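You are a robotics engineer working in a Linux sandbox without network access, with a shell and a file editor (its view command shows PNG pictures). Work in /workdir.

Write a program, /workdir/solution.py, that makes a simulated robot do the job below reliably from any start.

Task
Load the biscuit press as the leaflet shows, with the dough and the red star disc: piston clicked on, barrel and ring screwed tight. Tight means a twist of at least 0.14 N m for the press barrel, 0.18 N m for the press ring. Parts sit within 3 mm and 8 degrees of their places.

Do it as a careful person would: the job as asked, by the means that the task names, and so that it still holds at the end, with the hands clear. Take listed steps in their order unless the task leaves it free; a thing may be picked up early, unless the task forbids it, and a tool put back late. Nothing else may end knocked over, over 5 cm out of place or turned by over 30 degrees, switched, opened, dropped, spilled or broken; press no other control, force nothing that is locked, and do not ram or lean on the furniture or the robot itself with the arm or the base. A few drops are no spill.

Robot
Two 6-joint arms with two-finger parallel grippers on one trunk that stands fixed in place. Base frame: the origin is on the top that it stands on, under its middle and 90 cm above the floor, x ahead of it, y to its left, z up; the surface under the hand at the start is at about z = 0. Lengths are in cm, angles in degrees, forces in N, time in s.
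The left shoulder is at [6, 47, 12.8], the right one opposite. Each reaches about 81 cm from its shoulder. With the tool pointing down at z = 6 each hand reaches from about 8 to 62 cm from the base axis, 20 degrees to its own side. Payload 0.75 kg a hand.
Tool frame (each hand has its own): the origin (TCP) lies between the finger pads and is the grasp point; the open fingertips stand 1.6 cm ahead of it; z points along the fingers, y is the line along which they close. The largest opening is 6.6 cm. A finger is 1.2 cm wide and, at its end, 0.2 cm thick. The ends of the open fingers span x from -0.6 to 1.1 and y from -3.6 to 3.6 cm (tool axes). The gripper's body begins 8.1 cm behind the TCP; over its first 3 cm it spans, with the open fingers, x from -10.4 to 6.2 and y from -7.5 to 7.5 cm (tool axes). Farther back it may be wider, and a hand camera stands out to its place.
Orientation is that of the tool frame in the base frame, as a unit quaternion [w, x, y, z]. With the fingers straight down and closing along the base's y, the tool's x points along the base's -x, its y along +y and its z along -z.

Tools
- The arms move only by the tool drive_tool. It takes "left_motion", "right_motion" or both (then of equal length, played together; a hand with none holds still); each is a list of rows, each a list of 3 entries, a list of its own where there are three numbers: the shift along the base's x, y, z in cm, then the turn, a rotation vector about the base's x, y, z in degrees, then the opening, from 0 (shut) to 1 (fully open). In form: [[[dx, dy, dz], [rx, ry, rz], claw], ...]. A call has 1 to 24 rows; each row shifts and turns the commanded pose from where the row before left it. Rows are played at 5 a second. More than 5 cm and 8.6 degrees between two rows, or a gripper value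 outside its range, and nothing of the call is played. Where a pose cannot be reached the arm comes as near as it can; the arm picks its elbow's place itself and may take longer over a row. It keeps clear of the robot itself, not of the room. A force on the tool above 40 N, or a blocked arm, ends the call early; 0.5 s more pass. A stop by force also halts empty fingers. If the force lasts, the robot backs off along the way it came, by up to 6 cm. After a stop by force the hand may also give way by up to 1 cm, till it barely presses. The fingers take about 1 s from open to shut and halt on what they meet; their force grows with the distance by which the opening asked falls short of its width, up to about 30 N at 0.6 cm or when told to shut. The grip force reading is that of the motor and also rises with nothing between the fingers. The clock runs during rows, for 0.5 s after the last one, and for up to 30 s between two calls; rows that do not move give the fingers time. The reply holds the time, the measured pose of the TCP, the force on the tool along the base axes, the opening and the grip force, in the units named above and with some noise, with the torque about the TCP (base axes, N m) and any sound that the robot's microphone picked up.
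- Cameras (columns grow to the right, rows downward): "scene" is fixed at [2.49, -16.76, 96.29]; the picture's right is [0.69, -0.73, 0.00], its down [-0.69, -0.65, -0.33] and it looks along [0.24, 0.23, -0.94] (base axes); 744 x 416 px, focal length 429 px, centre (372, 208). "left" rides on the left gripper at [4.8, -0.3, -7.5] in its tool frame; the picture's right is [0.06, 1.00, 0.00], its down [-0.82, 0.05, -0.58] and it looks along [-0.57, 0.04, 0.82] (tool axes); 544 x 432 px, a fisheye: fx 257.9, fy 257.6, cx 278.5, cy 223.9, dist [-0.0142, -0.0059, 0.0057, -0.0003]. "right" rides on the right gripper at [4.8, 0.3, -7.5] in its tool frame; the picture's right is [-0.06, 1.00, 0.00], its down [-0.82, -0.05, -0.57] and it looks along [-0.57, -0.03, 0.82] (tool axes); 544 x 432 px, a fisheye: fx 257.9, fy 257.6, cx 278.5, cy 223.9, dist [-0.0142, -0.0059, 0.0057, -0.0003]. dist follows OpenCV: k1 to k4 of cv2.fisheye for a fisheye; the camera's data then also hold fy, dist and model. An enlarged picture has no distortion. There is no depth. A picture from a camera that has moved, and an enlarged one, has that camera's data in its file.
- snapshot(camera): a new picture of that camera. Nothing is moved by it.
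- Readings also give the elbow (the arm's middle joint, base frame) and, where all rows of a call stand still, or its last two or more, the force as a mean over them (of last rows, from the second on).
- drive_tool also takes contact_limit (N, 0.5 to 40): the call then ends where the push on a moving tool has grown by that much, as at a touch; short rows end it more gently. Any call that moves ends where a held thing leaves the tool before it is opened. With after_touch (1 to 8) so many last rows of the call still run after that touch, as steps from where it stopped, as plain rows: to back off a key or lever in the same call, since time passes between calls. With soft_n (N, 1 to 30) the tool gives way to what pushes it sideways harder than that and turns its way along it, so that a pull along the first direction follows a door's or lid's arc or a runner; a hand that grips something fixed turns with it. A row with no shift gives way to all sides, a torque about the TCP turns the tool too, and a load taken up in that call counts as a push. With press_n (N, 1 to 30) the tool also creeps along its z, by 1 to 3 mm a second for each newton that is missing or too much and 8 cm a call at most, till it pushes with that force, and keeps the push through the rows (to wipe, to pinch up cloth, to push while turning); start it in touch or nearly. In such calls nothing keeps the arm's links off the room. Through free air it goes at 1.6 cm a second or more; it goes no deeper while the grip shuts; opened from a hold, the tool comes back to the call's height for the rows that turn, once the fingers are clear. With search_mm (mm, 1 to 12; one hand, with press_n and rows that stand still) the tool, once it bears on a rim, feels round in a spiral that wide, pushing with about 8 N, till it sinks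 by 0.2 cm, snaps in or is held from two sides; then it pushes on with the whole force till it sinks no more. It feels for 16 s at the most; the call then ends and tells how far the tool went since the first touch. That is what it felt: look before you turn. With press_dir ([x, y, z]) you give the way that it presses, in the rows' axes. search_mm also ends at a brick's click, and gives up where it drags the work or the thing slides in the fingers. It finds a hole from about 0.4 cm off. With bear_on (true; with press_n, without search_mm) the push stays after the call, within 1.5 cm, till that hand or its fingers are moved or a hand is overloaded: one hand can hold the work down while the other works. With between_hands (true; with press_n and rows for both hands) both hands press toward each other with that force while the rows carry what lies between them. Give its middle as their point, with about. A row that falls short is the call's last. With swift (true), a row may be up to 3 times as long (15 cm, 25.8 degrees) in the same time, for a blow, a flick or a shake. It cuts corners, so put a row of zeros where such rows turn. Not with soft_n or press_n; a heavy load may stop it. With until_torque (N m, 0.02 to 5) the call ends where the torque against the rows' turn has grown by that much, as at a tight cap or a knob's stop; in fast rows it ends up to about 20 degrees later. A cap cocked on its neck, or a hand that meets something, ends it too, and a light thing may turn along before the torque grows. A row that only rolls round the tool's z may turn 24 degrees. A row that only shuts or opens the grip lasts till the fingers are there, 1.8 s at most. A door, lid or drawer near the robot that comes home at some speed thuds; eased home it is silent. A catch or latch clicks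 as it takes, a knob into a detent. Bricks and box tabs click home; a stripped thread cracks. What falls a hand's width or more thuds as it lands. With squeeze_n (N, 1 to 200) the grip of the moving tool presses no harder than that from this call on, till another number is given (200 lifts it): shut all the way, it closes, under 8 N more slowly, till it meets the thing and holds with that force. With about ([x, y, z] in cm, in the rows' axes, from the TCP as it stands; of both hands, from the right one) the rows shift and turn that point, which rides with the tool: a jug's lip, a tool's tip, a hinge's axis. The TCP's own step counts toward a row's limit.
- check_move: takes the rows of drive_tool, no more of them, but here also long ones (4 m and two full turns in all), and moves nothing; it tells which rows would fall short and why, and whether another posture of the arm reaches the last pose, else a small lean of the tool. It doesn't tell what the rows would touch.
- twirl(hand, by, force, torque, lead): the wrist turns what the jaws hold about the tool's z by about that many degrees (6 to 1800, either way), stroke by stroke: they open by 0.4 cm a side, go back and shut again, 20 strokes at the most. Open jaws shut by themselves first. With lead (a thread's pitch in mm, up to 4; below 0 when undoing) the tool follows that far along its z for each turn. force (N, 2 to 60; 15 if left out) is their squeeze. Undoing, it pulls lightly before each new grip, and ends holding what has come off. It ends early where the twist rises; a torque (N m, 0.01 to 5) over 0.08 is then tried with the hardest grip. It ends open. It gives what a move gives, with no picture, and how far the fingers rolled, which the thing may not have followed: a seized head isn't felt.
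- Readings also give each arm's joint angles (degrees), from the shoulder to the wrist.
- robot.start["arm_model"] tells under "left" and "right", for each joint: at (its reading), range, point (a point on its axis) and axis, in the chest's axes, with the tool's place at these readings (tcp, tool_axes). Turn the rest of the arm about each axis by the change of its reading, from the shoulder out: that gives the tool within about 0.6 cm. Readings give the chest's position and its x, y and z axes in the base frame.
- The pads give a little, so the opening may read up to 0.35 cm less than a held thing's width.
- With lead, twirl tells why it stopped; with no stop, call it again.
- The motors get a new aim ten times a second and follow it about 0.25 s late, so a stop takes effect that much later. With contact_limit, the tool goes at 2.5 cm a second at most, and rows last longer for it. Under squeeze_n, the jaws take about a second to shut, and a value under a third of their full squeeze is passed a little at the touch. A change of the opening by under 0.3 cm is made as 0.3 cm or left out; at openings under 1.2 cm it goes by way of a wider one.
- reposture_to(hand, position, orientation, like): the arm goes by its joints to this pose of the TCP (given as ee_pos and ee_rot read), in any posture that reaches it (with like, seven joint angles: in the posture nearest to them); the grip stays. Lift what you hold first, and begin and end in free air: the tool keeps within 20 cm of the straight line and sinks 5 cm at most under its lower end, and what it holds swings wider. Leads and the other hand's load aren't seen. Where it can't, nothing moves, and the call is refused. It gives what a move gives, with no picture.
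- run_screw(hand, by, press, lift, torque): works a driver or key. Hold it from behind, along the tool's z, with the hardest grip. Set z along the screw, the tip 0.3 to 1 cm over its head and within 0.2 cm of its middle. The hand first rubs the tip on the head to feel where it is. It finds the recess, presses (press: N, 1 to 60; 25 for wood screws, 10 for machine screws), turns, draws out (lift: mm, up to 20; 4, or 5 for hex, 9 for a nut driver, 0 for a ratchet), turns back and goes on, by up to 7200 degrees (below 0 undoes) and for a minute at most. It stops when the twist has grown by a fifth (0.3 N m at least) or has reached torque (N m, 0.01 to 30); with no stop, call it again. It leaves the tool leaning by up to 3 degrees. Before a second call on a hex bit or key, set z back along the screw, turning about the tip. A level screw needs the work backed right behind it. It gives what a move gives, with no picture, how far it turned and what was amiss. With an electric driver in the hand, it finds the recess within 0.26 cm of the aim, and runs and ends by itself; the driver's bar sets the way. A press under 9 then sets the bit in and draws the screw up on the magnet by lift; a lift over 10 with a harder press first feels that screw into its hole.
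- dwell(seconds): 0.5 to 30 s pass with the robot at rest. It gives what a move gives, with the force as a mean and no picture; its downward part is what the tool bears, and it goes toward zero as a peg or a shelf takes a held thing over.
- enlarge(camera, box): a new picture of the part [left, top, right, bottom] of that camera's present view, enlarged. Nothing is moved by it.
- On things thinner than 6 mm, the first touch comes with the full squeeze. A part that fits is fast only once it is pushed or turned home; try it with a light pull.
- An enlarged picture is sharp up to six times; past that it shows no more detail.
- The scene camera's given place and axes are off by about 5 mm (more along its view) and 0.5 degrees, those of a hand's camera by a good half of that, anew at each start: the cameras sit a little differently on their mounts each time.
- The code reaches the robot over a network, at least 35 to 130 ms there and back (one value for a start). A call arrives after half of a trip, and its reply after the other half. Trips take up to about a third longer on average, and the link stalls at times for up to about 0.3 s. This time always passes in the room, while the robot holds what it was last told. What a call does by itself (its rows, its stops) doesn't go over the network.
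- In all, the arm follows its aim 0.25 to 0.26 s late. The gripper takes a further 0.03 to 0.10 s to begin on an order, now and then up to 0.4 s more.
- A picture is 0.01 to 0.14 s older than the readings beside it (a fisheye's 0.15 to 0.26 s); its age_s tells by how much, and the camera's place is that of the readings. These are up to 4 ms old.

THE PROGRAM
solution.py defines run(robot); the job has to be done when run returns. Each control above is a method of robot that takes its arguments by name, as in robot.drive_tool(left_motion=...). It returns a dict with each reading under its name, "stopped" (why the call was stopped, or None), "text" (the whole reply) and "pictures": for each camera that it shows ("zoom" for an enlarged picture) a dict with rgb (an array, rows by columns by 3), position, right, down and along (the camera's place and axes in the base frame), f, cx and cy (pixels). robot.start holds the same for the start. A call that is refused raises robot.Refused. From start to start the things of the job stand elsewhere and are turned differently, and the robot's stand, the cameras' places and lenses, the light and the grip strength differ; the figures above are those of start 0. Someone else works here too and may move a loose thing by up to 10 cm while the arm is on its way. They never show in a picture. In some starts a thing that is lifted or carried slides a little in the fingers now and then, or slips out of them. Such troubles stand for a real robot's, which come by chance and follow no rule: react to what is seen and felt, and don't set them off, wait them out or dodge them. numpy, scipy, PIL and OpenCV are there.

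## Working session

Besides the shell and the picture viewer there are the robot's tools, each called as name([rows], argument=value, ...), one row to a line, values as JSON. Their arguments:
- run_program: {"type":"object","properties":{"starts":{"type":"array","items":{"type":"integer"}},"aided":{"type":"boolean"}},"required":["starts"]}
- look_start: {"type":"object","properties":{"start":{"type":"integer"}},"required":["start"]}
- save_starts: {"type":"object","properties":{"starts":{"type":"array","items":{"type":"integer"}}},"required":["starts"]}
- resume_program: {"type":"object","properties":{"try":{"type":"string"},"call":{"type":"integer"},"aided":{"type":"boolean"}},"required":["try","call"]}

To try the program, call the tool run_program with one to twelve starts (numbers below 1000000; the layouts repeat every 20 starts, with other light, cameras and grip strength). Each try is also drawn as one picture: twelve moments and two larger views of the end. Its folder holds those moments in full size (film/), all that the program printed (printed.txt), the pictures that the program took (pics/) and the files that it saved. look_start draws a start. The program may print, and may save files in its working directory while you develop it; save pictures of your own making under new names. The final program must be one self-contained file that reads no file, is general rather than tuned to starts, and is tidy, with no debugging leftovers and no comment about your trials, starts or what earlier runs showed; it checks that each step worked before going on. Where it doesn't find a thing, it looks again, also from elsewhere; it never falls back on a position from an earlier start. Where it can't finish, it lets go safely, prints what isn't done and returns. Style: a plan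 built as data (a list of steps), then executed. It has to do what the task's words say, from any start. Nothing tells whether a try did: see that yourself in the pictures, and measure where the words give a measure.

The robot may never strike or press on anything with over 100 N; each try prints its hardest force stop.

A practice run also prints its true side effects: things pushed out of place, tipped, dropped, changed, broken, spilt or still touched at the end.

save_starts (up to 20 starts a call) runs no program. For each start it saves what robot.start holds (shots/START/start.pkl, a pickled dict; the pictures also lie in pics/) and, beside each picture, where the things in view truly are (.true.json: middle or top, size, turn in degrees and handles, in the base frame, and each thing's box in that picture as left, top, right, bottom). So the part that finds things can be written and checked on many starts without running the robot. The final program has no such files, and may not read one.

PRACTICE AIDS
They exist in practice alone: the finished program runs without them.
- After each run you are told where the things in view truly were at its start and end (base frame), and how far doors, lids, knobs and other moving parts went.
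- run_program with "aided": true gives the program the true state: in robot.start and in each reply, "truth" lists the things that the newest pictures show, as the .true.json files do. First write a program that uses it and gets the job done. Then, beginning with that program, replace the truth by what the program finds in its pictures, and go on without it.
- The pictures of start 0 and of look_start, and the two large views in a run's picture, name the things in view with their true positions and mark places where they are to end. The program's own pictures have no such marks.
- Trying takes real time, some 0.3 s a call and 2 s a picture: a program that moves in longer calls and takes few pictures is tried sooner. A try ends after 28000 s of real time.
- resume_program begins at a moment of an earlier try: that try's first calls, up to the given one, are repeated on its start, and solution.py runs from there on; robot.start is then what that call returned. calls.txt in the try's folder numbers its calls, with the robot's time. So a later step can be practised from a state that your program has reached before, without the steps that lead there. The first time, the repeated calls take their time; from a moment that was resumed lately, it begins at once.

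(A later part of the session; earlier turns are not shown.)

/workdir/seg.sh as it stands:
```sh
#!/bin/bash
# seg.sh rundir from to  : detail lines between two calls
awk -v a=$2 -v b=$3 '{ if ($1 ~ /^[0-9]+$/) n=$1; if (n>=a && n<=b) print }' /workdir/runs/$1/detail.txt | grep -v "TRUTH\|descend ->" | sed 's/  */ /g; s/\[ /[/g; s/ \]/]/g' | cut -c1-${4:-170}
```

run_program(starts=[1028,1030,1031,1032,1033,1034,1035,1036,1038,1039,1041,1043], aided=true)

```text
start 1028: the program ran to its end; ended at 853 s after 734 calls; force stops 0; side effects: none; picture: runs/036_start1028/film.png
truly, at the start (base frame, cm): biscuit press head middle [24.2, -9.9, 4.4], turned 41.0 degrees; dough roll middle [36.0, -23.2, 4.3], turned -90.0 degrees; star disc middle [26.0, -23.2, 1.9], turned -90.0 degrees; press piston middle [33.9, 8.2, 1.3], turned 35.0 degrees; press barrel middle [38.8, 14.8, 6.4], turned -96.0 degrees; press ring middle [29.3, 20.3, 1.3], turned -96.0 degrees; press parts tray middle [33.8, 15.3, 0.6], turned -96.0 degrees; bar disc middle [36.0, -32.8, 1.9], turned -90.0 degrees; flower disc middle [26.0, -32.8, 1.9], turned -90.0 degrees; press disc tray middle [31.0, -28.0, 0.7], turned -90.0 degrees; biscuit press leaflet middle [65.9, 4.3, 13.3], turned -99.0 degrees
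truly, at the end (base frame, cm): biscuit press head middle [22.1, -9.9, 4.4], turned 4.0 degrees; dough roll middle [21.9, -9.8, 13.2], turned -78.0 degrees; star disc middle [22.0, -9.8, 17.9], turned -88.0 degrees; press barrel middle [22.1, -9.9, 12.0], turned 18.0 degrees; press ring middle [22.1, -9.9, 17.8], turned 5.0 degrees; flower disc middle [26.0, -32.8, 1.9], turned -90.0 degrees; bar disc middle [36.0, -32.8, 1.9], turned -90.0 degrees; press disc tray middle [31.0, -28.0, 0.7], turned -90.0 degrees; press parts tray middle [33.8, 15.3, 0.6], turned -96.0 degrees
   TEXT 110 ['heard: snap']
   tighten barrel free 0.05 n 8 N 19.0 T 0.234 0.290 0.255 0.319
TROUBLE put_on ring the ring is not where it was call 504
   find ring: err 0.6 at [35.9, 19.9, 1.3] tilt 0
   tighten ring free 0.04 n 6 N 6.9 T 0.295 0.247 0.314 0.411
DONE 853.3 734

start 1030: the program ran to its end; ended at 686 s after 616 calls; force stops 0; side effects: none; picture: runs/036_start1030/film.png
truly, at the start (base frame, cm): biscuit press head middle [19.0, -1.2, 4.4], turned -34.0 degrees; dough roll middle [30.8, -18.6, 4.3], turned -93.0 degrees; star disc middle [20.8, -18.1, 1.9], turned -93.0 degrees; press piston middle [26.6, 16.3, 1.3], turned -75.0 degrees; press barrel middle [35.0, 23.3, 6.4], turned -75.0 degrees; press ring middle [24.6, 23.4, 1.3], turned 155.0 degrees; press parts tray middle [30.2, 22.0, 0.6], turned -75.0 degrees; press disc tray middle [25.6, -23.1, 0.7], turned -93.0 degrees; bar disc middle [30.3, -28.2, 1.9], turned -93.0 degrees; flower disc middle [20.3, -27.7, 1.9], turned -93.0 degrees; biscuit press leaflet middle [58.8, 13.2, 13.3], turned -91.0 degrees; chopping board middle [60.0, -37.0, 0.7], turned 90.0 degrees
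truly, at the end (base frame, cm): biscuit press head middle [19.7, -1.8, 4.4], turned -79.0 degrees; dough roll middle [19.8, -1.7, 13.2], turned -67.0 degrees; star disc middle [22.2, -9.6, 1.5], turned 175.0 degrees; press piston middle [19.7, -1.7, 8.4], turned -164.0 degrees; press barrel middle [19.7, -1.7, 12.0], turned 26.0 degrees; press ring middle [24.6, 23.4, 1.3], turned 155.0 degrees; flower disc middle [20.8, -23.3, 1.8], turned -101.0 degrees; press disc tray middle [27.1, -18.2, 0.7], turned -107.0 degrees; bar disc middle [29.6, -26.3, 1.8], turned -99.0 degrees; press parts tray middle [30.2, 22.0, 0.6], turned -75.0 degrees
TROUBLE put_on piston the piston is not where it was call 38
   find piston: err 0.6 at [29.4, 17.4, 1.3] tilt 0
   TEXT 138 ['heard: snap']
   tighten barrel free 0.05 n 23 N 18.3 T 0.255 0.300 0.286 0.360
TROUBLE put_on disc stopped in row 2 (right hand): the held thing left the tool; the commanded pose is now the call 519
   find disc: err 0.9 at [18.7, -16.0, 1.5] tilt 18
TROUBLE put_on disc the disc is not held as it should be call 558
   find disc: err 0.8 at [18.3, -15.7, 1.5] tilt 19
TROUBLE put_on disc the disc is not held as it should be call 598
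   find disc: err 0.9 at [22.2, -9.6, 1.5] tilt 18
TROUBLE put_on disc no way to take the disc and bring it to its place call 613
TROUBLE put_on disc no way to take the disc and bring it to its place call 614
TROUBLE put_on disc no way to take the disc and bring it to its place call 615
GAVE UP

start 1031: the program ran to its end; ended at 861 s after 710 calls; force stops 0; side effects: none; picture: runs/036_start1031/film.png
truly, at the start (base frame, cm): biscuit press head middle [15.6, -3.0, 4.4], turned -173.0 degrees; dough roll middle [18.4, -17.1, 4.3], turned -43.0 degrees; star disc middle [11.8, -17.2, 1.9], turned -98.0 degrees; press piston middle [10.3, 15.1, 1.3], turned 89.0 degrees; press barrel middle [21.0, 19.0, 6.4], turned -90.0 degrees; press ring middle [11.0, 23.5, 1.3], turned -90.0 degrees; biscuit press leaflet middle [43.6, 8.6, 13.3], turned -78.0 degrees; bar disc middle [20.4, -28.1, 1.9], turned -98.0 degrees; press disc tray middle [16.1, -22.6, 0.7], turned -98.0 degrees; press parts tray middle [16.0, 19.0, 0.6], turned -90.0 degrees; flower disc middle [10.5, -26.7, 1.9], turned -98.0 degrees; chopping board middle [50.0, -37.0, 0.7], turned 90.0 degrees
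truly, at the end (base frame, cm): biscuit press head middle [16.7, -2.5, 4.4], turned 156.0 degrees; dough roll middle [16.9, -2.7, 13.2], turned -46.0 degrees; star disc middle [16.7, -2.5, 17.9], turned -114.0 degrees; press piston middle [16.7, -2.5, 8.4], turned 30.0 degrees; press barrel middle [16.7, -2.5, 12.0], turned 45.0 degrees; press ring middle [16.7, -2.5, 17.8], turned 68.0 degrees; bar disc middle [20.4, -28.1, 1.9], turned -98.0 degrees; flower disc middle [10.5, -26.7, 1.9], turned -98.0 degrees; press disc tray middle [16.1, -22.6, 0.7], turned -98.0 degrees; press parts tray middle [16.0, 19.0, 0.6], turned -90.0 degrees; chopping board middle [50.0, -37.0, 0.7], turned 90.0 degrees; biscuit press leaflet middle [43.6, 8.6, 13.3], turned -78.0 degrees
truly, parts that move: label drawer slides from 0 (shut) to 240 (open) mm: 0 at the start, 0 to 0 on the way, 0 at the end; scoop drawer slides from 0 (shut) to 240 (open) mm: 0 at the start, 0 to 0 on the way, 0 at the end
   TEXT 103 ['heard: snap']
   tighten barrel free 0.05 n 5 N 14.0 T 0.238 0.320
   tighten ring free 0.05 n 10 N 7.7 T 0.257 0.287 0.354 0.376
DONE 860.7 710

start 1032: the program ran to its end; ended at 841 s after 728 calls; force stops 0; side effects: none; picture: runs/036_start1032/film.png
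truly, at the start (base frame, cm): biscuit press head middle [21.1, -8.2, 4.4], turned 153.0 degrees; dough roll middle [27.0, -23.4, 4.3], turned 49.0 degrees; star disc middle [18.6, -22.5, 1.9], turned -99.0 degrees; press piston middle [19.7, 11.7, 1.3], turned -8.0 degrees; press barrel middle [26.0, 14.0, 6.4], turned -90.0 degrees; press ring middle [17.8, 20.2, 1.3], turned 136.0 degrees; bar disc middle [27.0, -33.5, 1.9], turned -99.0 degrees; press disc tray middle [22.8, -28.0, 0.7], turned -99.0 degrees; press parts tray middle [21.0, 14.0, 0.6], turned -90.0 degrees; flower disc middle [17.1, -31.9, 1.9], turned -99.0 degrees; biscuit press leaflet middle [53.8, 3.7, 13.3], turned -95.0 degrees; chopping board middle [55.0, -42.0, 0.7], turned 90.0 degrees
truly, at the end (base frame, cm): biscuit press head middle [20.9, -8.5, 4.4], turned 124.0 degrees; dough roll middle [20.7, -8.5, 13.2], turned 55.0 degrees; star disc middle [20.9, -8.5, 17.9], turned -93.0 degrees; press piston middle [20.9, -8.5, 8.4], turned -33.0 degrees; press barrel middle [20.9, -8.5, 12.0], turned 46.0 degrees; press ring middle [20.9, -8.5, 17.8], turned -86.0 degrees; bar disc middle [27.0, -33.5, 1.9], turned -99.0 degrees; flower disc middle [17.1, -31.9, 1.9], turned -99.0 degrees; press disc tray middle [22.8, -28.0, 0.7], turned -99.0 degrees; press parts tray middle [21.0, 14.3, 0.6], turned -90.0 degrees; chopping board middle [55.0, -42.0, 0.7], turned 90.0 degrees
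TROUBLE put_on piston the piston is not where it was call 33
   find piston: err 0.3 at [14.3, 9.1, 1.3] tilt 0
   TEXT 117 ['heard: snap']
   tighten barrel free 0.06 n 8 N 17.6 T 0.250 0.255 0.279 0.336
   tighten ring free 0.04 n 3 N 4.6 T 0.281 0.408
DONE 841.2 728

start 1033: the program ran to its end; ended at 995 s after 850 calls; force stops 0; side effects: none; picture: runs/036_start1033/film.png
truly, at the start (base frame, cm): biscuit press head middle [20.1, -0.6, 4.4], turned 168.0 degrees; dough roll middle [25.9, -19.1, 4.3], turned -154.0 degrees; star disc middle [17.9, -17.6, 1.9], turned -100.0 degrees; press piston middle [24.5, 12.9, 1.3], turned 161.0 degrees; press barrel middle [29.7, 21.0, 6.4], turned -79.0 degrees; press ring middle [19.0, 23.5, 1.3], turned -79.0 degrees; press parts tray middle [24.8, 20.1, 0.6], turned -79.0 degrees; biscuit press leaflet middle [54.7, 10.1, 13.3], turned -97.0 degrees; press disc tray middle [22.0, -23.2, 0.7], turned -100.0 degrees; bar disc middle [26.1, -28.8, 1.9], turned -100.0 degrees; flower disc middle [16.3, -27.1, 1.9], turned -100.0 degrees
truly, at the end (base frame, cm): biscuit press head middle [21.3, 1.1, 4.4], turned 169.0 degrees; dough roll middle [21.4, 1.1, 13.2], turned 130.0 degrees; star disc middle [21.3, 1.1, 17.9], turned 168.0 degrees; press piston middle [21.3, 1.1, 8.4], turned 89.0 degrees; press barrel middle [21.3, 1.1, 12.0], turned 75.0 degrees; press ring middle [21.3, 1.1, 17.8], turned -47.0 degrees; bar disc middle [26.1, -28.8, 1.9], turned -100.0 degrees; flower disc middle [16.3, -27.1, 1.9], turned -100.0 degrees; press disc tray middle [22.0, -23.2, 0.7], turned -100.0 degrees; press parts tray middle [24.8, 20.1, 0.6], turned -79.0 degrees; chopping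 board middle [55.0, -37.0, 0.7], turned 90.0 degrees; biscuit press leaflet middle [54.7, 10.1, 13.3], turned -97.0 degrees
   set_down -> ok
   TEXT 184 ['heard: snap']
   tighten barrel free 0.05 n 8 N 15.3 T 0.255 0.293 0.262 0.332
   tighten ring free 0.05 n 11 N 7.7 T 0.251 0.292 0.316 0.375
DONE 995.2 850

start 1034: the program ran to its end; ended at 808 s after 745 calls; force stops 0; side effects: none; picture: runs/036_start1034/film.png
truly, at the start (base frame, cm): biscuit press head middle [18.5, 0.5, 4.4], turned -45.0 degrees; dough roll middle [23.3, -18.3, 4.3], turned 171.0 degrees; star disc middle [17.1, -17.1, 1.9], turned -106.0 degrees; press piston middle [18.0, 17.4, 1.3], turned -85.0 degrees; press barrel middle [27.5, 22.8, 6.4], turned -85.0 degrees; press ring middle [19.3, 25.5, 1.3], turned -9.0 degrees; biscuit press leaflet middle [48.8, 7.7, 13.3], turned -97.0 degrees; bar disc middle [24.0, -29.1, 1.9], turned -106.0 degrees; press disc tray middle [20.6, -23.1, 0.7], turned -106.0 degrees; press parts tray middle [22.6, 22.4, 0.6], turned -85.0 degrees; flower disc middle [14.4, -26.3, 1.9], turned -106.0 degrees; chopping board middle [55.0, -37.0, 0.7], turned 90.0 degrees
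truly, at the end (base frame, cm): biscuit press head middle [20.1, 1.1, 4.4], turned 85.0 degrees; dough roll middle [20.2, 1.0, 13.2], turned 137.0 degrees; star disc middle [20.1, 1.1, 17.9], turned -150.0 degrees; press piston middle [20.1, 1.1, 8.4], turned 85.0 degrees; press barrel middle [20.1, 1.1, 12.0], turned -173.0 degrees; press ring middle [20.1, 1.1, 17.8], turned 99.0 degrees; bar disc middle [24.0, -29.2, 1.9], turned -106.0 degrees; flower disc middle [14.4, -26.3, 1.9], turned -106.0 degrees; press disc tray middle [20.6, -23.1, 0.7], turned -106.0 degrees; press parts tray middle [22.6, 22.4, 0.6], turned -85.0 degrees; chopping board middle [55.0, -37.0, 0.7], turned 90.0 degrees; biscuit press leaflet middle [48.8, 7.7, 13.3], turned -97.0 degrees
   TEXT 107 ['heard: snap']
   tighten barrel free 0.04 n 21 N 19.7 T 0.225 0.263 0.268 0.294
   tighten ring free 0.03 n 3 N 7.8 T 0.290 0.367
DONE 808.4 745

start 1035: the program ran to its end; ended at 855 s after 721 calls; force stops 0; side effects: none; picture: runs/036_start1035/film.png
truly, at the start (base frame, cm): biscuit press head middle [30.5, -8.6, 4.4], turned 70.0 degrees; dough roll middle [36.0, -23.2, 4.3], turned -90.0 degrees; star disc middle [26.0, -23.2, 1.9], turned -90.0 degrees; press piston middle [29.3, 10.4, 1.3], turned -109.0 degrees; press barrel middle [38.2, 14.1, 6.4], turned -91.0 degrees; press ring middle [28.3, 18.8, 1.3], turned -91.0 degrees; press parts tray middle [33.2, 14.2, 0.6], turned -91.0 degrees; bar disc middle [36.0, -32.8, 1.9], turned -90.0 degrees; press disc tray middle [31.0, -28.0, 0.7], turned -90.0 degrees; flower disc middle [26.0, -32.8, 1.9], turned -90.0 degrees; biscuit press leaflet middle [59.5, 1.3, 13.3], turned -81.0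 degrees; chopping board middle [65.0, -42.0, 0.7], turned 90.0 degrees
truly, at the end (base frame, cm): biscuit press head middle [28.8, -6.4, 4.4], turned 14.0 degrees; dough roll middle [28.7, -6.3, 13.2], turned -99.0 degrees; star disc middle [28.8, -6.4, 17.9], turned -111.0 degrees; press piston middle [28.8, -6.4, 8.4], turned -166.0 degrees; press barrel middle [28.8, -6.4, 12.0], turned 11.0 degrees; press ring middle [28.8, -6.4, 17.8], turned 65.0 degrees; flower disc middle [26.0, -32.8, 1.9], turned -90.0 degrees; bar disc middle [36.0, -32.8, 1.9], turned -90.0 degrees; press disc tray middle [31.0, -28.0, 0.7], turned -90.0 degrees; press parts tray middle [33.2, 14.2, 0.6], turned -91.0 degrees
truly, parts that move: label drawer slides from 0 (shut) to 240 (open) mm: 0 at the start, 0 to 0 on the way, 0 at the end; scoop drawer slides from 0 (shut) to 240 (open) mm: 0 at the start, 0 to 0 on the way, 0 at the end
   TEXT 111 ['heard: snap']
   tighten barrel free 0.05 n 12 N 17.6 T 0.280 0.284 0.263 0.314
   tighten ring free 0.05 n 9 N 8.1 T 0.349 0.269 0.299 0.509
DONE 854.5 721

start 1036: the program ran to its end; ended at 1040 s after 875 calls; force stops 0; side effects: none; picture: runs/036_start1036/film.png
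truly, at the start (base frame, cm): biscuit press head middle [28.0, -6.8, 4.4], turned -140.0 degrees; dough roll middle [31.6, -23.4, 4.3], turned -89.0 degrees; star disc middle [21.6, -23.5, 1.9], turned -89.0 degrees; press piston middle [24.2, 9.1, 1.3], turned -72.0 degrees; press barrel middle [34.8, 14.7, 6.4], turned -92.0 degrees; press ring middle [25.0, 19.6, 1.3], turned -92.0 degrees; press disc tray middle [26.7, -28.2, 0.7], turned -89.0 degrees; bar disc middle [31.7, -32.9, 1.9], turned -89.0 degrees; flower disc middle [21.7, -33.1, 1.9], turned -89.0 degrees; press parts tray middle [29.8, 14.9, 0.6], turned -92.0 degrees; biscuit press leaflet middle [62.6, 1.6, 13.3], turned -89.0 degrees; chopping board middle [60.0, -42.0, 0.7], turned 90.0 degrees
truly, at the end (base frame, cm): biscuit press head middle [28.2, -6.7, 4.4], turned 163.0 degrees; dough roll middle [28.3, -6.9, 13.2], turned -88.0 degrees; star disc middle [28.2, -6.7, 17.9], turned -106.0 degrees; press piston middle [28.2, -6.7, 8.4], turned -131.0 degrees; press barrel middle [28.2, -6.7, 12.0], turned 13.0 degrees; press ring middle [28.2, -6.7, 17.8], turned 13.0 degrees; flower disc middle [21.7, -33.1, 1.9], turned -89.0 degrees; bar disc middle [31.7, -32.9, 1.9], turned -89.0 degrees; press disc tray middle [26.7, -28.2, 0.7], turned -89.0 degrees; press parts tray middle [29.8, 14.9, 0.6], turned -92.0 degrees; chopping board middle [60.0, -42.0, 0.7], turned 90.0 degrees
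   TEXT 106 ['heard: snap']
   withdraw -> True
   withdraw -> True
   withdraw -> True
   withdraw -> True
   tighten barrel free 0.05 n 10 N 13.3 T 0.232 0.274 0.305
   tighten ring free 0.04 n 4 N 7.6 T 0.233 0.330 0.429
DONE 1039.9 875

start 1038: the program ran to its end; ended at 868 s after 730 calls; force stops 0; side effects: none; picture: runs/036_start1038/film.png
truly, at the start (base frame, cm): biscuit press head middle [25.6, -4.8, 4.4], turned 137.0 degrees; dough roll middle [28.2, -24.0, 4.3], turned -20.0 degrees; star disc middle [20.7, -23.1, 1.9], turned -94.0 degrees; press piston middle [26.2, 10.7, 1.3], turned -71.0 degrees; press barrel middle [34.1, 18.2, 6.4], turned -71.0 degrees; press ring middle [22.8, 17.5, 1.3], turned 60.0 degrees; bar disc middle [30.0, -33.4, 1.9], turned -94.0 degrees; press disc tray middle [25.4, -28.2, 0.7], turned -94.0 degrees; press parts tray middle [29.4, 16.6, 0.6], turned -71.0 degrees; flower disc middle [20.0, -32.6, 1.9], turned -94.0 degrees; chopping board middle [60.0, -42.0, 0.7], turned 90.0 degrees; biscuit press leaflet middle [62.2, 1.4, 13.3], turned -89.0 degrees
truly, at the end (base frame, cm): biscuit press head middle [25.0, -4.7, 4.4], turned 83.0 degrees; dough roll middle [24.9, -5.0, 13.2], turned -31.0 degrees; star disc middle [25.0, -4.8, 17.9], turned -121.0 degrees; press piston middle [25.0, -4.8, 8.4], turned -144.0 degrees; press barrel middle [25.0, -4.8, 12.0], turned 28.0 degrees; press ring middle [25.0, -4.8, 17.8], turned -137.0 degrees; flower disc middle [20.0, -32.6, 1.9], turned -94.0 degrees; bar disc middle [30.0, -33.4, 1.9], turned -94.0 degrees; press disc tray middle [25.4, -28.2, 0.7], turned -94.0 degrees; press parts tray middle [29.4, 16.6, 0.6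], turned -71.0 degrees; chopping board middle [60.0, -42.0, 0.7], turned 90.0 degrees
   TEXT 106 ['heard: snap']
   tighten barrel free 0.05 n 5 N 16.1 T 0.277 0.311
   TEXT 438 ['heard: thud', 'stopped in row 7 (right hand): the held thing left the tool; the commanded pose is now the measured one']
TROUBLE put_on disc stopped in row 7 (right hand): the held thing left the tool; the commanded pose is now the call 438
   find disc: err 0.2 at [21.0, -23.0, 1.9] tilt 0
   tighten ring free 0.04 n 4 N 6.2 T 0.341 0.417
DONE 867.5 730

start 1039: the program ran to its end; ended at 802 s after 675 calls; force stops 0; side effects: none; picture: runs/036_start1039/film.png
truly, at the start (base frame, cm): biscuit press head middle [24.6, 8.3, 4.4], turned -124.0 degrees; dough roll middle [31.2, -8.3, 4.3], turned -93.0 degrees; star disc middle [21.2, -7.8, 1.9], turned -93.0 degrees; press piston middle [23.6, 25.3, 1.3], turned -88.0 degrees; press barrel middle [33.5, 30.1, 6.4], turned -88.0 degrees; press ring middle [23.3, 34.3, 1.3], turned -88.0 degrees; press disc tray middle [26.0, -12.8, 0.7], turned -93.0 degrees; bar disc middle [30.7, -17.9, 1.9], turned -93.0 degrees; flower disc middle [20.7, -17.4, 1.9], turned -93.0 degrees; press parts tray middle [28.5, 30.0, 0.6], turned -88.0 degrees; biscuit press leaflet middle [57.4, 18.1, 13.3], turned -76.0 degrees
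truly, at the end (base frame, cm): biscuit press head middle [24.5, 8.4, 4.4], turned -150.0 degrees; dough roll middle [24.6, 8.4, 13.2], turned -78.0 degrees; star disc middle [24.6, 8.5, 17.9], turned -75.0 degrees; press piston middle [24.5, 8.5, 8.4], turned -77.0 degrees; press barrel middle [24.5, 8.5, 12.0], turned 35.0 degrees; press ring middle [24.5, 8.5, 17.8], turned 44.0 degrees; press parts tray middle [28.5, 30.0, 0.6], turned -88.0 degrees; flower disc middle [20.7, -17.4, 1.9], turned -93.0 degrees; bar disc middle [30.7, -17.9, 1.9], turned -93.0 degrees; press disc tray middle [26.0, -12.8, 0.7], turned -93.0 degrees; biscuit press leaflet middle [57.4, 18.1, 13.3], turned -76.0 degrees; chopping board middle [60.0, -27.0, 0.7], turned 90.0 degrees; tea towel middle [49.9, -63.0, 0.3], its own corners [[61.1, -72.1, 0.1], [61.2, -71.4, 0.3], [60.3, -71.6, 0.5], [60.1, -71.9, 0.6]], 26% lying open
   TEXT 94 ['heard: snap']
   tighten barrel free 0.04 n 4 N 15.3 T 0.300
   tighten ring free 0.04 n 5 N 5.4 T 0.252 0.298 0.441
DONE 801.5 675

start 1041: the program ran to its end; ended at 901 s after 790 calls; force stops 0; side effects: none; picture: runs/036_start1041/film.png
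truly, at the start (base frame, cm): biscuit press head middle [13.9, -2.2, 4.4], turned -75.0 degrees; dough roll middle [22.3, -18.2, 4.3], turned 18.0 degrees; star disc middle [16.0, -18.2, 1.9], turned -90.0 degrees; press piston middle [20.2, 16.2, 1.3], turned 17.0 degrees; press barrel middle [28.1, 21.6, 6.4], turned -102.0 degrees; press ring middle [17.7, 25.0, 1.3], turned -170.0 degrees; biscuit press leaflet middle [50.1, 8.5, 13.3], turned -92.0 degrees; bar disc middle [26.0, -27.8, 1.9], turned -90.0 degrees; press parts tray middle [23.2, 22.6, 0.6], turned -102.0 degrees; press disc tray middle [21.0, -23.0, 0.7], turned -90.0 degrees; flower disc middle [16.0, -27.8, 1.9], turned -90.0 degrees; chopping board middle [55.0, -37.0, 0.7], turned 90.0 degrees
truly, at the end (base frame, cm): biscuit press head middle [13.1, -1.1, 4.4], turned -179.0 degrees; dough roll middle [13.3, -1.3, 13.2], turned -18.0 degrees; star disc middle [13.1, -1.1, 17.9], turned -132.0 degrees; press piston middle [13.1, -1.1, 8.4], turned -60.0 degrees; press barrel middle [13.1, -1.1, 12.0], turned -60.0 degrees; press ring middle [13.1, -1.1, 17.8], turned -62.0 degrees; bar disc middle [26.0, -27.8, 1.9], turned -90.0 degrees; flower disc middle [16.0, -27.8, 1.9], turned -90.0 degrees; press parts tray middle [23.2, 22.6, 0.6], turned -102.0 degrees; press disc tray middle [21.0, -23.0, 0.7], turned -90.0 degrees; chopping board middle [55.0, -37.0, 0.7], turned 90.0 degrees; biscuit press leaflet middle [50.1, 8.5, 13.3], turned -92.0 degrees
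TROUBLE stand head stopped in row 2 (right hand): the held thing left the tool; the commanded pose is now the call 59
   find head: err 0.2 at [14.8, -1.2, 4.4] tilt 0
   TEXT 161 ['heard: snap']
   tighten barrel free 0.06 n 8 N 18.4 T 0.277 0.389
   tighten ring free 0.04 n 5 N 6.9 T 0.336 0.429
DONE 901.2 790

start 1043: the program ran to its end; ended at 869 s after 767 calls; force stops 0; side effects: none; picture: runs/036_start1043/film.png
truly, at the start (base frame, cm): biscuit press head middle [18.4, 0.6, 4.4], turned 19.0 degrees; dough roll middle [29.5, -13.9, 4.3], turned -43.0 degrees; star disc middle [21.0, -13.2, 1.9], turned -90.0 degrees; press piston middle [25.0, 18.0, 1.3], turned 3.0 degrees; press barrel middle [30.8, 24.8, 6.4], turned -82.0 degrees; press ring middle [18.6, 29.4, 1.3], turned -65.0 degrees; bar disc middle [31.0, -22.8, 1.9], turned -90.0 degrees; press disc tray middle [26.0, -18.0, 0.7], turned -90.0 degrees; flower disc middle [21.0, -22.8, 1.9], turned -90.0 degrees; press parts tray middle [25.9, 24.1, 0.6], turned -82.0 degrees; biscuit press leaflet middle [60.3, 11.2, 13.3], turned -89.0 degrees; chopping board middle [60.0, -32.0, 0.7], turned 90.0 degrees
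truly, at the end (base frame, cm): biscuit press head middle [20.4, 0.7, 4.4], turned 143.0 degrees; dough roll middle [20.4, 0.9, 13.2], turned -72.0 degrees; star disc middle [20.5, 0.6, 17.9], turned -126.0 degrees; press piston middle [20.4, 0.7, 8.4], turned 65.0 degrees; press barrel middle [20.4, 0.7, 12.0], turned -170.0 degrees; press ring middle [20.4, 0.7, 17.8], turned 42.0 degrees; flower disc middle [21.0, -22.8, 1.9], turned -90.0 degrees; bar disc middle [31.0, -22.8, 1.9], turned -90.0 degrees; press parts tray middle [25.9, 24.3, 0.6], turned -82.0 degrees; press disc tray middle [26.0, -18.0, 0.7], turned -90.0 degrees; chopping board middle [60.0, -32.0, 0.7], turned 90.0 degrees
   TEXT 117 ['heard: snap']
   tighten barrel free 0.06 n 6 N 13.0 T 0.303 0.287 0.284 0.334
TROUBLE put_on dough stopped in row 7 (right hand): the held thing left the tool; the commanded pose is now the call 422
   find dough: err 1.0 at [28.2, -11.7, 4.3] tilt 0
   tighten ring free 0.04 n 4 N 7.3 T 0.297 0.389
DONE 868.7 767
```

```bash
cd /workdir; grep -n "STEP\|TROUBLE\|best_grip" runs/036_start1030/detail.txt | tail -22 | cut -c1-150; ls runs/036_start1030 | tail -45 | tr '\n' ' '; ls runs/036_start1030/pics | tail -30 | tr '\n' ' '
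```

```text
517:   best_grip dough -> right yaw 50 lean 18 cost 10.3
603:STEP 9_0 put_on disc call 495 t 553.4
604:   best_grip disc -> right yaw 64 lean 10 cost 8.6
632:TROUBLE put_on disc stopped in row 2 (right hand): the held thing left the tool; the commanded pose is now the call 519
654:STEP 9_1 put_on disc call 528 t 589.0
661:   best_grip disc -> right yaw 69 lean 18 cost 9.5
688:TROUBLE put_on disc the disc is not held as it should be call 558
707:STEP 9_2 put_on disc call 567 t 632.6
715:   best_grip disc -> right yaw 70 lean 25 cost 9.7
742:TROUBLE put_on disc the disc is not held as it should be call 598
761:STEP 9_3 put_on disc call 607 t 678.3
768:TROUBLE put_on disc no way to take the disc and bring it to its place call 613
770:  File "solution.py", line 1146, in plan_transfer | return self.best_grip(name, grips) |        ~~~~~~~~~~~~~~^^^^^^^^^^^^^
772:  File "solution.py", line 1134, in best_grip | raise Trouble(f"no way to take the {name} and bring it to its place")
780:STEP 9_4 put_on disc call 614 t 683.4
781:TROUBLE put_on disc no way to take the disc and bring it to its place call 614
783:  File "solution.py", line 1146, in plan_transfer | return self.best_grip(name, grips) |        ~~~~~~~~~~~~~~^^^^^^^^^^^^^
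785:  File "solution.py", line 1134, in best_grip | raise Trouble(f"no way to take the {name} and bring it to its place")
793:STEP 9_5 put_on disc call 615 t 683.4
794:TROUBLE put_on disc no way to take the disc and bring it to its place call 615
796:  File "solution.py", line 1146, in plan_transfer | return self.best_grip(name, grips) |        ~~~~~~~~~~~~~~^^^^^^^^^^^^^
798:  File "solution.py", line 1134, in best_grip | raise Trouble(f"no way to take the {name} and bring it to its place")
o018_sight_on_press.jpg o019_sight.jpg o020_sight_on_press.jpg o021_sight_top.jpg o022_sight.jpg o023_sight.jpg o024_check_grip.jpg o025_sight.jpg o026_check_grip.jpg o027_sight_top.jpg o028_sight_on_press.jpg o029_sight.jpg o030_sight_on_press.jpg o031_sight_top.jpg o032_sight.jpg o033_sight_on_press.jpg o034_sight_top.jpg o035_sight.jpg o036_sight_on_press.jpg o037_sight_top.jpg o038_sight_on_press.jpg o039_sight.jpg o040_sight_on_press.jpg o041_sight_top.jpg o042_sight.jpg o043_sight.jpg o044_check_grip.jpg o045_sight.jpg o046_check_grip.jpg o047_sight_top.jpg o048_check_grip.jpg o049_sight_on_press.jpg o050_sight.jpg o051_sight.jpg o052_check_grip.jpg o053_confirm.jpg o054_sight.jpg o055_sight.jpg o056_confirm.jpg o057_sight.jpg o058_sight.jpg o059_confirm.jpg pics printed.txt solution.py 579_zoom.json 579_zoom.png 586_zoom.json 586_zoom.png 601_scene.json 601_scene.png 613_right.json 613_right.png 615_zoom.json 615_zoom.png 616_scene.json 616_scene.png 619_zoom.json 619_zoom.png 625_zoom.json 625_zoom.png 641_scene.json 641_scene.png 652_right.json 652_right.png 654_zoom.json 654_zoom.png 655_scene.json 655_scene.png 656_scene.json 656_scene.png 657_scene.json 657_scene.png 658_scene.json 658_scene.png 
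```

```bash
cd /workdir && ./seg.sh 036_start1030 505 616 150
```

```text
 505 take.descend r n2 t565 [19.85 -18.31 4.71] lean [-4.58 -9.2] roll 3 N 4.5 T 0.06 w 6.56 g 0
 506 take.descend r n2 t566 [19.98 -18.4 4.36] lean [-4.49 -8.91] roll 2 N 4.8 T 0.04 w 6.56 g 0
 507 take.descend r n2 t567 [19.88 -18.34 3.96] lean [-3.84 -9.08] roll 1 N 4.3 T 0.11 w 6.56 g 0
 508 take.descend r n1 t568 [20.03 -18.4 3.6] lean [-4.21 -8.73] roll 2 N 3.8 T -0.08 w 6.56 g 0
 509 take.descend r n1 t569 [20. -18.37 3.5] lean [-4.36 -8.93] roll 2 N 3.7 T -0.02 w 6.56 g 0
 510 take.descend r n1 t570 [19.91 -18.36 3.5] lean [-4.45 -8.83] roll 2 N 2.5 T -0.05 w 6.56 g 0
 511 take.set_opening r n3 t571 [19.8 -18.3 3.45] lean [-4.59 -8.78] roll 3 N 4.3 T 0.08 w 4.80 g 28
 512 take.rise r n2 t572 [19.72 -18.46 3.47] lean [-4.3 -8.37] roll 3 N -4.7 T 0.11 w 4.80 g 29 foot [19.87 -18.4 1.32]
 513 take.rise r n2 t573 [19.66 -18.57 3.53] lean [-4.06 -8.08] roll 3 N -8.4 T 0.09 w 4.80 g 29 foot [19.8 -18.52 1.38]
 514 take.rise r n2 t574 [19.79 -18.27 4.14] lean [-4.64 -8.68] roll 3 N -7.1 T -0.03 w 4.80 g 29 foot [19.95 -18.2 1.99]
 515 take.rise r n2 t575 [19.77 -18.36 4.58] lean [-4.79 -8.64] roll 3 N -8.1 T -0.05 w 4.80 g 29 foot [19.93 -18.3 2.43]
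 516 take.rise r n1 t576 [19.7 -18.27 4.96] lean [-4.48 -9.08] roll 2 N -7.9 T 0.05 w 4.80 g 29 foot [19.86 -18.18 2.81]
 [52] check_grip mid [19.81 -18.16 3.62] moved [-0.06 0.09 0.03] tilt [0.06 -0.23] match 0.89 seen 0.90
 518 go.move r n7 t578 [19.91 -17.94 18.92] lean [-4.16 -9.25] roll 1 N -7.0 T 0.02 w 4.80 g 29 foot [19.99 -17.77 16.79]
 519 go.move r n2 t580 [19.89 -18.25 19.39] lean [-4.71 -9.25] roll 2 N 1.1 T -0.05 w 0.00 g 22 foot [19.99 -18.08 17.27]
 TEXT 519 ['stopped in row 2 (right hand): the held thing left the tool; the commanded pose is now the measured one']
TROUBLE put_on disc stopped in row 2 (right hand): the held thing left the tool; the commanded pose is now the call 519
 File "solution.py", line 1378, in put_on | self.insert(grip.arm, grip.lean) | ~~~~~~~~~~~^^^^^^^^^^^^^^^^^^^^^
 File "solution.py", line 1236, in insert | self.travel(arm, outlook().raised(1)) | ~~~~~~~~~~~^^^^^^^^^^^^^^^^^^^^^^^^^^
 File "solution.py", line 1057, in travel | self.go(arm, goal) | ~~~~~~~^^^^^^^^^^^
 File "solution.py", line 1077, in go | arm.move(*min(ways, key=lambda way: way[0])[1], goal) | ~~~~~~~~^^^^^^^^^^^^^^^^^^^^^^^^^^^^^^^^^^^^^^^^^^^^^
 File "solution.py", line 723, in move | self.play([a.twist_to(b) for a, b in zip(poses, poses[1:])] + [np.zeros(6)]) | ~~~~~~~~~^^^^^^^^^^^^^^^^^^^^^
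 File "solution.py", line 698, in play | raise Trouble(stopped)

 521 let_go.set_opening r n3 t582 [19.85 -18.22 19.38] lean [-4.75 -9.41] roll 2 N -1.4 T -0.04 w 6.60 g 0 foot [19.95 -18.04 17.26]
 522 let_go.rise r n2 t583 [19.8 -18.34 19.39] lean [-4.59 -9.03] roll 2 N -2.0 T -0.04 w 6.60 g 0
 523 let_go.rise r n2 t584 [19.89 -18.21 20.] lean [-4.61 -9.2] roll 2 N -1.4 T -0.01 w 6.60 g 0
 524 let_go.rise r n2 t585 [19.89 -18.18 20.34] lean [-4.62 -9.19] roll 2 N -4.7 T 0.03 w 6.60 g 0
 525 let_go.rise r n2 t586 [19.89 -18.15 20.77] lean [-4.61 -9.21] roll 2 N -6.3 T -0.01 w 6.60 g 0
 526 let_go.rise r n2 t587 [19.79 -18.19 21.25] lean [-4.82 -9.48] roll 2 N -6.3 T -0.05 w 6.60 g 0
 527 let_go.rise r n2 t588 [19.88 -18.22 21.84] lean [-4.81 -9.5] roll 2 N -5.7 T -0.01 w 6.60 g 0
 528 let_go.rise r n2 t589 [19.84 -18.27 22.26] lean [-4.63 -9.36] roll 2 N -7.0 T -0.01 w 6.60 g 0
STEP 9_1 put_on disc call 528 t 589.0
 529 go.move r n4 t590 [18.06 -15.32 27.77] lean [-0.63 -0.74] roll 7 N 1.5 T 0.04 w 6.60 g 0
 530 go.move r n2 t591 [17.96 -15.27 27.32] lean [-0.1 -0.28] roll 8 N 4.3 T 0.03 w 6.60 g 0
 candidates ('red', 2.0, 1.0) 247 0.1s [([17.6, -16.0, 1.2], [-0.0, 0.0, 1.0])]
 532 survey.move r n4 t593 [23.19 -17.73 26.75] lean [0.36 -0.53] roll -2 N 3.7 T -0.04 w 6.60 g 0
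 [53] confirm mid [17.73 -16.15 1.65] moved [0.08 -0.12 -0.35] tilt [-13.64 11.01] match 0.85 seen 1.00
 find disc: err 0.9 at [18.7, -16.0, 1.5] tilt 18
 best_grip disc -> right yaw 69 lean 18 cost 9.5
 535 go.move r n7 t596 [14.63 -17.56 16.21] lean [-20.57 -3.72] roll 25 N -5.7 T -0.02 w 6.60 g 0
 536 go.move r n2 t597 [14.19 -17.12 16.37] lean [-20.12 -5.29] roll 25 N -4.4 T 0.07 w 6.60 g 0
 [54] sight mid [17.8 -16.08 1.67] moved [0.07 0.06 0.01] tilt [-13.82 11.01] match 0.90 seen 1.00
 538 take.move r n8 t600 [17.18 -15.99 8.44] lean [-19.58 -7.22] roll 27 N 4.3 T -0.02 w 6.60 g 0
 539 take.descend r n3 t601 [17.38 -16.08 7.25] lean [-19.9 -5.8] roll 28 N 3.3 T -0.03 w 6.60 g 0
 540 take.descend r n2 t602 [17.41 -15.97 6.85] lean [-19.78 -5.83] roll 28 N 4.2 T -0.04 w 6.60 g 0
 541 take.descend r n1 t603 [17.37 -15.93 6.59] lean [-19.8 -5.83] roll 29 N 4.2 T -0.04 w 6.60 g 0
 542 take.descend r n1 t603 [17.3 -15.93 6.35] lean [-19.67 -6.06] roll 29 N 4.2 T -0.06 w 6.60 g 0
 543 take.descend r n1 t604 [17.33 -15.99 6.2] lean [-19.67 -6.09] roll 29 N 3.7 T -0.07 w 6.60 g 0
 [55] sight mid [17.74 -16.14 1.69] moved [-0.07 -0.05 0.03] tilt [-13.78 11.23] match 0.91 seen 1.00
 545 take.descend r n2 t605 [17.45 -16.18 5.69] lean [-19.9 -5.37] roll 30 N 2.2 T 0.05 w 6.60 g 0
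 546 take.descend r n2 t606 [17.3 -15.94 5.42] lean [-19.8 -5.75] roll 31 N 3.8 T -0.06 w 6.60 g 0
 547 take.descend r n2 t607 [17.3 -16.08 5.01] lean [-19.78 -5.64] roll 31 N 3.2 T -0.08 w 6.60 g 0
 548 take.descend r n2 t608 [17.24 -16.16 4.53] lean [-19.62 -5.55] roll 31 N 3.7 T -0.04 w 6.60 g 0
 549 take.descend r n2 t609 [17.28 -15.95 4.13] lean [-19.69 -5.84] roll 32 N 4.2 T -0.06 w 6.60 g 0
 550 take.descend r n2 t610 [17.23 -16.07 3.84] lean [-19.61 -5.62] roll 32 N 4.8 T -0.09 w 6.60 g 0
 551 take.descend r n1 t611 [17.34 -16.1 3.57] lean [-19.95 -5.77] roll 33 N 4.3 T -0.03 w 6.60 g 0
 552 take.descend r n1 t612 [17.33 -16.08 3.26] lean [-19.81 -5.64] roll 33 N 4.4 T -0.02 w 6.60 g 0
 553 take.set_opening r n3 t618 [17.28 -16.1 3.13] lean [-19.8 -5.51] roll 32 N 3.7 T 0.02 w 5.39 g 29
 554 take.rise r n2 t619 [17.25 -16.26 3.18] lean [-19.63 -5.16] roll 32 N -4.4 T 0.14 w 5.39 g 28 foot [17.89 -16.47 0.99]
 555 take.rise r n2 t621 [17.46 -16.08 3.97] lean [-19.75 -5.61] roll 32 N 3.2 T 0.07 w 0.00 g 23 foot [18.1 -16.26 1.78]
 556 take.rise r n2 t622 [17.25 -16.22 3.98] lean [-19.8 -5.01] roll 31 N -3.2 T -0.04 w 0.00 g 22 foot [17.9 -16.43 1.79]
 557 take.rise r n2 t623 [17.16 -16.25 4.12] lean [-19.62 -4.62] roll 31 N -8.9 T 0.01 w 0.00 g 22 foot [17.8 -16.47 1.93]
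 558 take.rise r n2 t624 [17.22 -16.08 4.64] lean [-19.83 -5.48] roll 30 N -7.5 T 0.04 w 0.00 g 22 foot [17.87 -16.27 2.45]
TROUBLE put_on disc the disc is not held as it should be call 558
 File "solution.py", line 1376, in put_on | self.take(name, grip) | ~~~~~~~~~^^^^^^^^^^^^
 File "solution.py", line 1198, in take | self.check_grip(arm) | ~~~~~~~~~~~~~~~^^^^^
 File "solution.py", line 983, in check_grip | raise Trouble(f"the {arm.held} is not held as it should be")

 560 let_go.set_opening r n3 t626 [17.27 -16.01 4.82] lean [-19.95 -5.72] roll 30 N -5.3 T -0.04 w 6.60 g 0 foot [17.93 -16.2 2.62]
 561 let_go.rise r n2 t627 [17.25 -16.06 5.16] lean [-19.87 -5.78] roll 30 N -6.7 T 0.05 w 6.60 g 0
 562 let_go.rise r n2 t628 [17.24 -15.93 5.69] lean [-19.88 -5.73] roll 29 N -7.8 T 0.04 w 6.60 g 0
 563 let_go.rise r n2 t629 [17.24 -15.97 6.23] lean [-19.95 -5.98] roll 28 N -7.2 T 0.05 w 6.60 g 0
 564 let_go.rise r n2 t630 [17.2 -15.99 6.67] lean [-19.78 -5.78] roll 27 N -7.3 T 0.02 w 6.60 g 0
 565 let_go.rise r n2 t631 [17.35 -16.08 7.19] lean [-20.04 -5.33] roll 27 N -7.2 T 0.06 w 6.60 g 0
 566 let_go.rise r n2 t632 [17.27 -16.01 7.65] lean [-19.83 -5.75] roll 27 N -7.2 T 0.03 w 6.60 g 0
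 567 let_go.rise r n1 t633 [17.28 -15.95 7.92] lean [-19.95 -5.61] roll 26 N -6.2 T -0.08 w 6.60 g 0
STEP 9_2 put_on disc call 567 t 632.6
 568 go.move r n3 t634 [17.24 -15.69 12.35] lean [-19.62 -5.97] roll 21 N -6.9 T 0.04 w 6.60 g 0
 569 go.move r n8 t636 [14.69 -13.15 27.53] lean [0.35 -1.39] roll 7 N 3.0 T -0.02 w 6.60 g 0
 570 go.move r n2 t637 [14.98 -13.12 27.13] lean [0.05 0.07] roll 7 N 2.4 T 0.04 w 6.60 g 0
 candidates ('red', 2.0, 1.0) 239 0.1s [([17.4, -15.6, 1.1], [-0.0, 0.0, 1.0])]
 572 survey.move r n4 t639 [20.53 -15.25 27.09] lean [0.53 -0.12] roll -2 N 1.2 T -0.01 w 6.60 g 0
 [56] confirm mid [17.44 -15.73 1.68] moved [0.05 -0.09 -0.24] tilt [-13.53 11.5] match 0.87 seen 1.00
 find disc: err 0.8 at [18.3, -15.7, 1.5] tilt 19
 best_grip disc -> right yaw 70 lean 25 cost 9.7
 575 go.move r n7 t642 [14.1 -18.24 16.33] lean [-22.15 -10.86] roll 28 N -4.1 T -0.02 w 6.60 g 0
 576 go.move r n2 t643 [13.39 -17.99 16.26] lean [-21.37 -11.66] roll 29 N -3.0 T 0.03 w 6.60 g 0
 [57] sight mid [17.45 -15.7 1.7] moved [0.02 0.03 0.02] tilt [-13.53 11.92] match 0.91 seen 1.00
 578 take.move r n8 t645 [16.94 -15.35 8.45] lean [-21.5 -12.85] roll 32 N 4.3 T -0.05 w 6.60 g 0
 579 take.descend r n3 t647 [17.04 -15.73 7.5] lean [-21. -11.53] roll 31 N 3.6 T 0.05 w 6.60 g 0
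 580 take.descend r n2 t648 [17.05 -15.72 6.8] lean [-21. -11.19] roll 32 N 4.2 T -0.10 w 6.60 g 0
 581 take.descend r n1 t648 [17.05 -15.77 6.48] lean [-21.26 -11.3] roll 33 N 4.4 T -0.04 w 6.60 g 0
 582 take.descend r n1 t649 [16.94 -15.7 6.35] lean [-21.35 -11.77] roll 34 N 4.5 T -0.08 w 6.60 g 0
 [58] sight mid [17.39 -15.73 1.7] moved [-0.07 -0.03 -0.] tilt [-13.56 12.] match 0.91 seen 1.00
 584 take.descend r n1 t650 [16.86 -15.67 6.03] lean [-20.8 -11.81] roll 33 N 3.5 T -0.02 w 6.60 g 0
 585 take.descend r n2 t651 [17.02 -15.79 5.54] lean [-21.2 -11.3] roll 35 N 2.8 T -0.07 w 6.60 g 0
 586 take.descend r n2 t652 [16.99 -15.73 5.21] lean [-21.2 -11.35] roll 35 N 4.3 T -0.06 w 6.60 g 0
 587 take.descend r n2 t653 [16.89 -15.65 4.9] lean [-21.3 -11.85] roll 37 N 4.0 T -0.08 w 6.60 g 0
 588 take.descend r n2 t654 [16.84 -15.68 4.52] lean [-21.07 -11.69] roll 37 N 4.4 T -0.08 w 6.60 g 0
 589 take.descend r n2 t655 [16.76 -15.77 4.09] lean [-20.91 -11.35] roll 38 N 3.9 T -0.08 w 6.60 g 0
 590 take.descend r n2 t656 [16.93 -15.63 3.73] lean [-21.22 -11.73] roll 38 N 3.3 T -0.09 w 6.60 g 0
 591 take.descend r n1 t657 [16.93 -15.7 3.45] lean [-21.11 -11.18] roll 39 N 3.2 T -0.06 w 6.60 g 0
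 592 take.descend r n1 t658 [16.84 -15.69 3.22] lean [-20.89 -11.72] roll 40 N 3.3 T -0.01 w 6.60 g 0
 593 take.set_opening r n3 t664 [16.86 -15.78 3.17] lean [-20.96 -11.65] roll 40 N 4.4 T 0.01 w 5.30 g 29
 594 take.rise r n2 t665 [16.77 -16.07 3.2] lean [-20.63 -10.92] roll 39 N -3.3 T 0.05 w 0.00 g 23 foot [17.46 -16.22 0.97]
 595 take.rise r n2 t666 [16.93 -15.99 3.35] lean [-21.11 -11.19] roll 39 N -5.6 T -0.10 w 0.00 g 23 foot [17.64 -16.13 1.12]
 596 take.rise r n2 t667 [16.84 -15.8 3.75] lean [-20.84 -11.5] roll 38 N -6.3 T 0.05 w 0.00 g 23 foot [17.54 -15.93 1.53]
 597 take.rise r n2 t668 [16.94 -15.71 4.17] lean [-21.06 -11.72] roll 38 N -6.0 T -0.06 w 0.00 g 23 foot [17.65 -15.83 1.94]
 598 take.rise r n2 t669 [16.8 -15.77 4.7] lean [-20.68 -11.59] roll 36 N -7.9 T 0.04 w 0.00 g 23 foot [17.51 -15.89 2.47]
TROUBLE put_on disc the disc is not held as it should be call 598
 File "solution.py", line 1376, in put_on | self.take(name, grip) | ~~~~~~~~~^^^^^^^^^^^^
 File "solution.py", line 1198, in take | self.check_grip(arm) | ~~~~~~~~~~~~~~~^^^^^
 File "solution.py", line 983, in check_grip | raise Trouble(f"the {arm.held} is not held as it should be")

 600 let_go.set_opening r n3 t672 [16.79 -15.72 4.81] lean [-20.74 -11.68] roll 35 N -4.1 T 0.04 w 6.60 g 0 foot [17.5 -15.84 2.59]
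 601 let_go.rise r n2 t672 [16.73 -15.7 5.16] lean [-20.59 -11.66] roll 34 N -6.7 T 0.04 w 6.60 g 0
 602 let_go.rise r n2 t674 [16.86 -15.77 5.64] lean [-20.88 -11.76] roll 34 N -6.9 T 0.05 w 6.60 g 0
 603 let_go.rise r n2 t674 [16.83 -15.62 6.1] lean [-20.66 -11.63] roll 33 N -8.0 T 0.05 w 6.60 g 0
 604 let_go.rise r n2 t676 [16.78 -15.68 6.55] lean [-20.5 -11.59] roll 32 N -7.3 T 0.05 w 6.60 g 0
 605 let_go.rise r n2 t676 [16.79 -15.71 7.2] lean [-20.76 -11.74] roll 31 N -6.5 T -0.06 w 6.60 g 0
 606 let_go.rise r n2 t678 [16.75 -15.82 7.58] lean [-20.91 -11.7] roll 31 N -7.4 T 0.03 w 6.60 g 0
 607 let_go.rise r n1 t678 [16.72 -15.64 7.97] lean [-20.72 -11.71] roll 30 N -4.7 T 0.06 w 6.60 g 0
STEP 9_3 put_on disc call 607 t 678.3
 608 go.move r n9 t681 [14.16 -12.66 27.69] lean [1.12 -1.27] roll 6 N 3.9 T -0.01 w 6.60 g 0
 609 go.move r n2 t682 [14.62 -12.93 27.08] lean [-0.02 -0.23] roll 7 N 0.3 T 0.08 w 6.60 g 0
 candidates ('red', 2.0, 1.0) 237 0.1s [([21.2, -9.6, 1.1], [-0.0, 0.01, 1.0]), ([21.2, -9.7, 1.2], [-0.0, 0.01, 1.0])]
 611 survey.move r n4 t683 [19.99 -14.96 26.95] lean [0.58 -0.18] roll -2 N 1.7 T -0.04 w 6.60 g 0
 [59] confirm mid [21.3 -9.67 1.68] moved [0.07 -0.05 -0.24] tilt [-10.76 14.02] match 0.88 seen 1.00
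 find disc: err 0.9 at [22.2, -9.6, 1.5] tilt 18
TROUBLE put_on disc no way to take the disc and bring it to its place call 613
 File "solution.py", line 1375, in put_on | grip = self.plan_transfer(name, self.on_press(self.shape("head").height))
 File "solution.py", line 1146, in plan_transfer | return self.best_grip(name, grips) | ~~~~~~~~~~~~~~^^^^^^^^^^^^^
 File "solution.py", line 1579, in wrapped | r=f(self,*a,**k); out(' ',name,*[x for x in a if isinstance(x,str)],'->',show(r)); return r
 File "solution.py", line 1134, in best_grip | raise Trouble(f"no way to take the {name} and bring it to its place")

STEP 9_4 put_on disc call 614 t 683.4
TROUBLE put_on disc no way to take the disc and bring it to its place call 614
 File "solution.py", line 1375, in put_on | grip = self.plan_transfer(name, self.on_press(self.shape("head").height))
 File "solution.py", line 1146, in plan_transfer | return self.best_grip(name, grips) | ~~~~~~~~~~~~~~^^^^^^^^^^^^^
 File "solution.py", line 1579, in wrapped | r=f(self,*a,**k); out(' ',name,*[x for x in a if isinstance(x,str)],'->',show(r)); return r
 File "solution.py", line 1134, in best_grip | raise Trouble(f"no way to take the {name} and bring it to its place")

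STEP 9_5 put_on disc call 615 t 683.4
TROUBLE put_on disc no way to take the disc and bring it to its place call 615
 File "solution.py", line 1375, in put_on | grip = self.plan_transfer(name, self.on_press(self.shape("head").height))
 File "solution.py", line 1146, in plan_transfer | return self.best_grip(name, grips) | ~~~~~~~~~~~~~~^^^^^^^^^^^^^
 File "solution.py", line 1579, in wrapped | r=f(self,*a,**k); out(' ',name,*[x for x in a if isinstance(x,str)],'->',show(r)); return r
 File "solution.py", line 1134, in best_grip | raise Trouble(f"no way to take the {name} and bring it to its place")

GAVE UP
```

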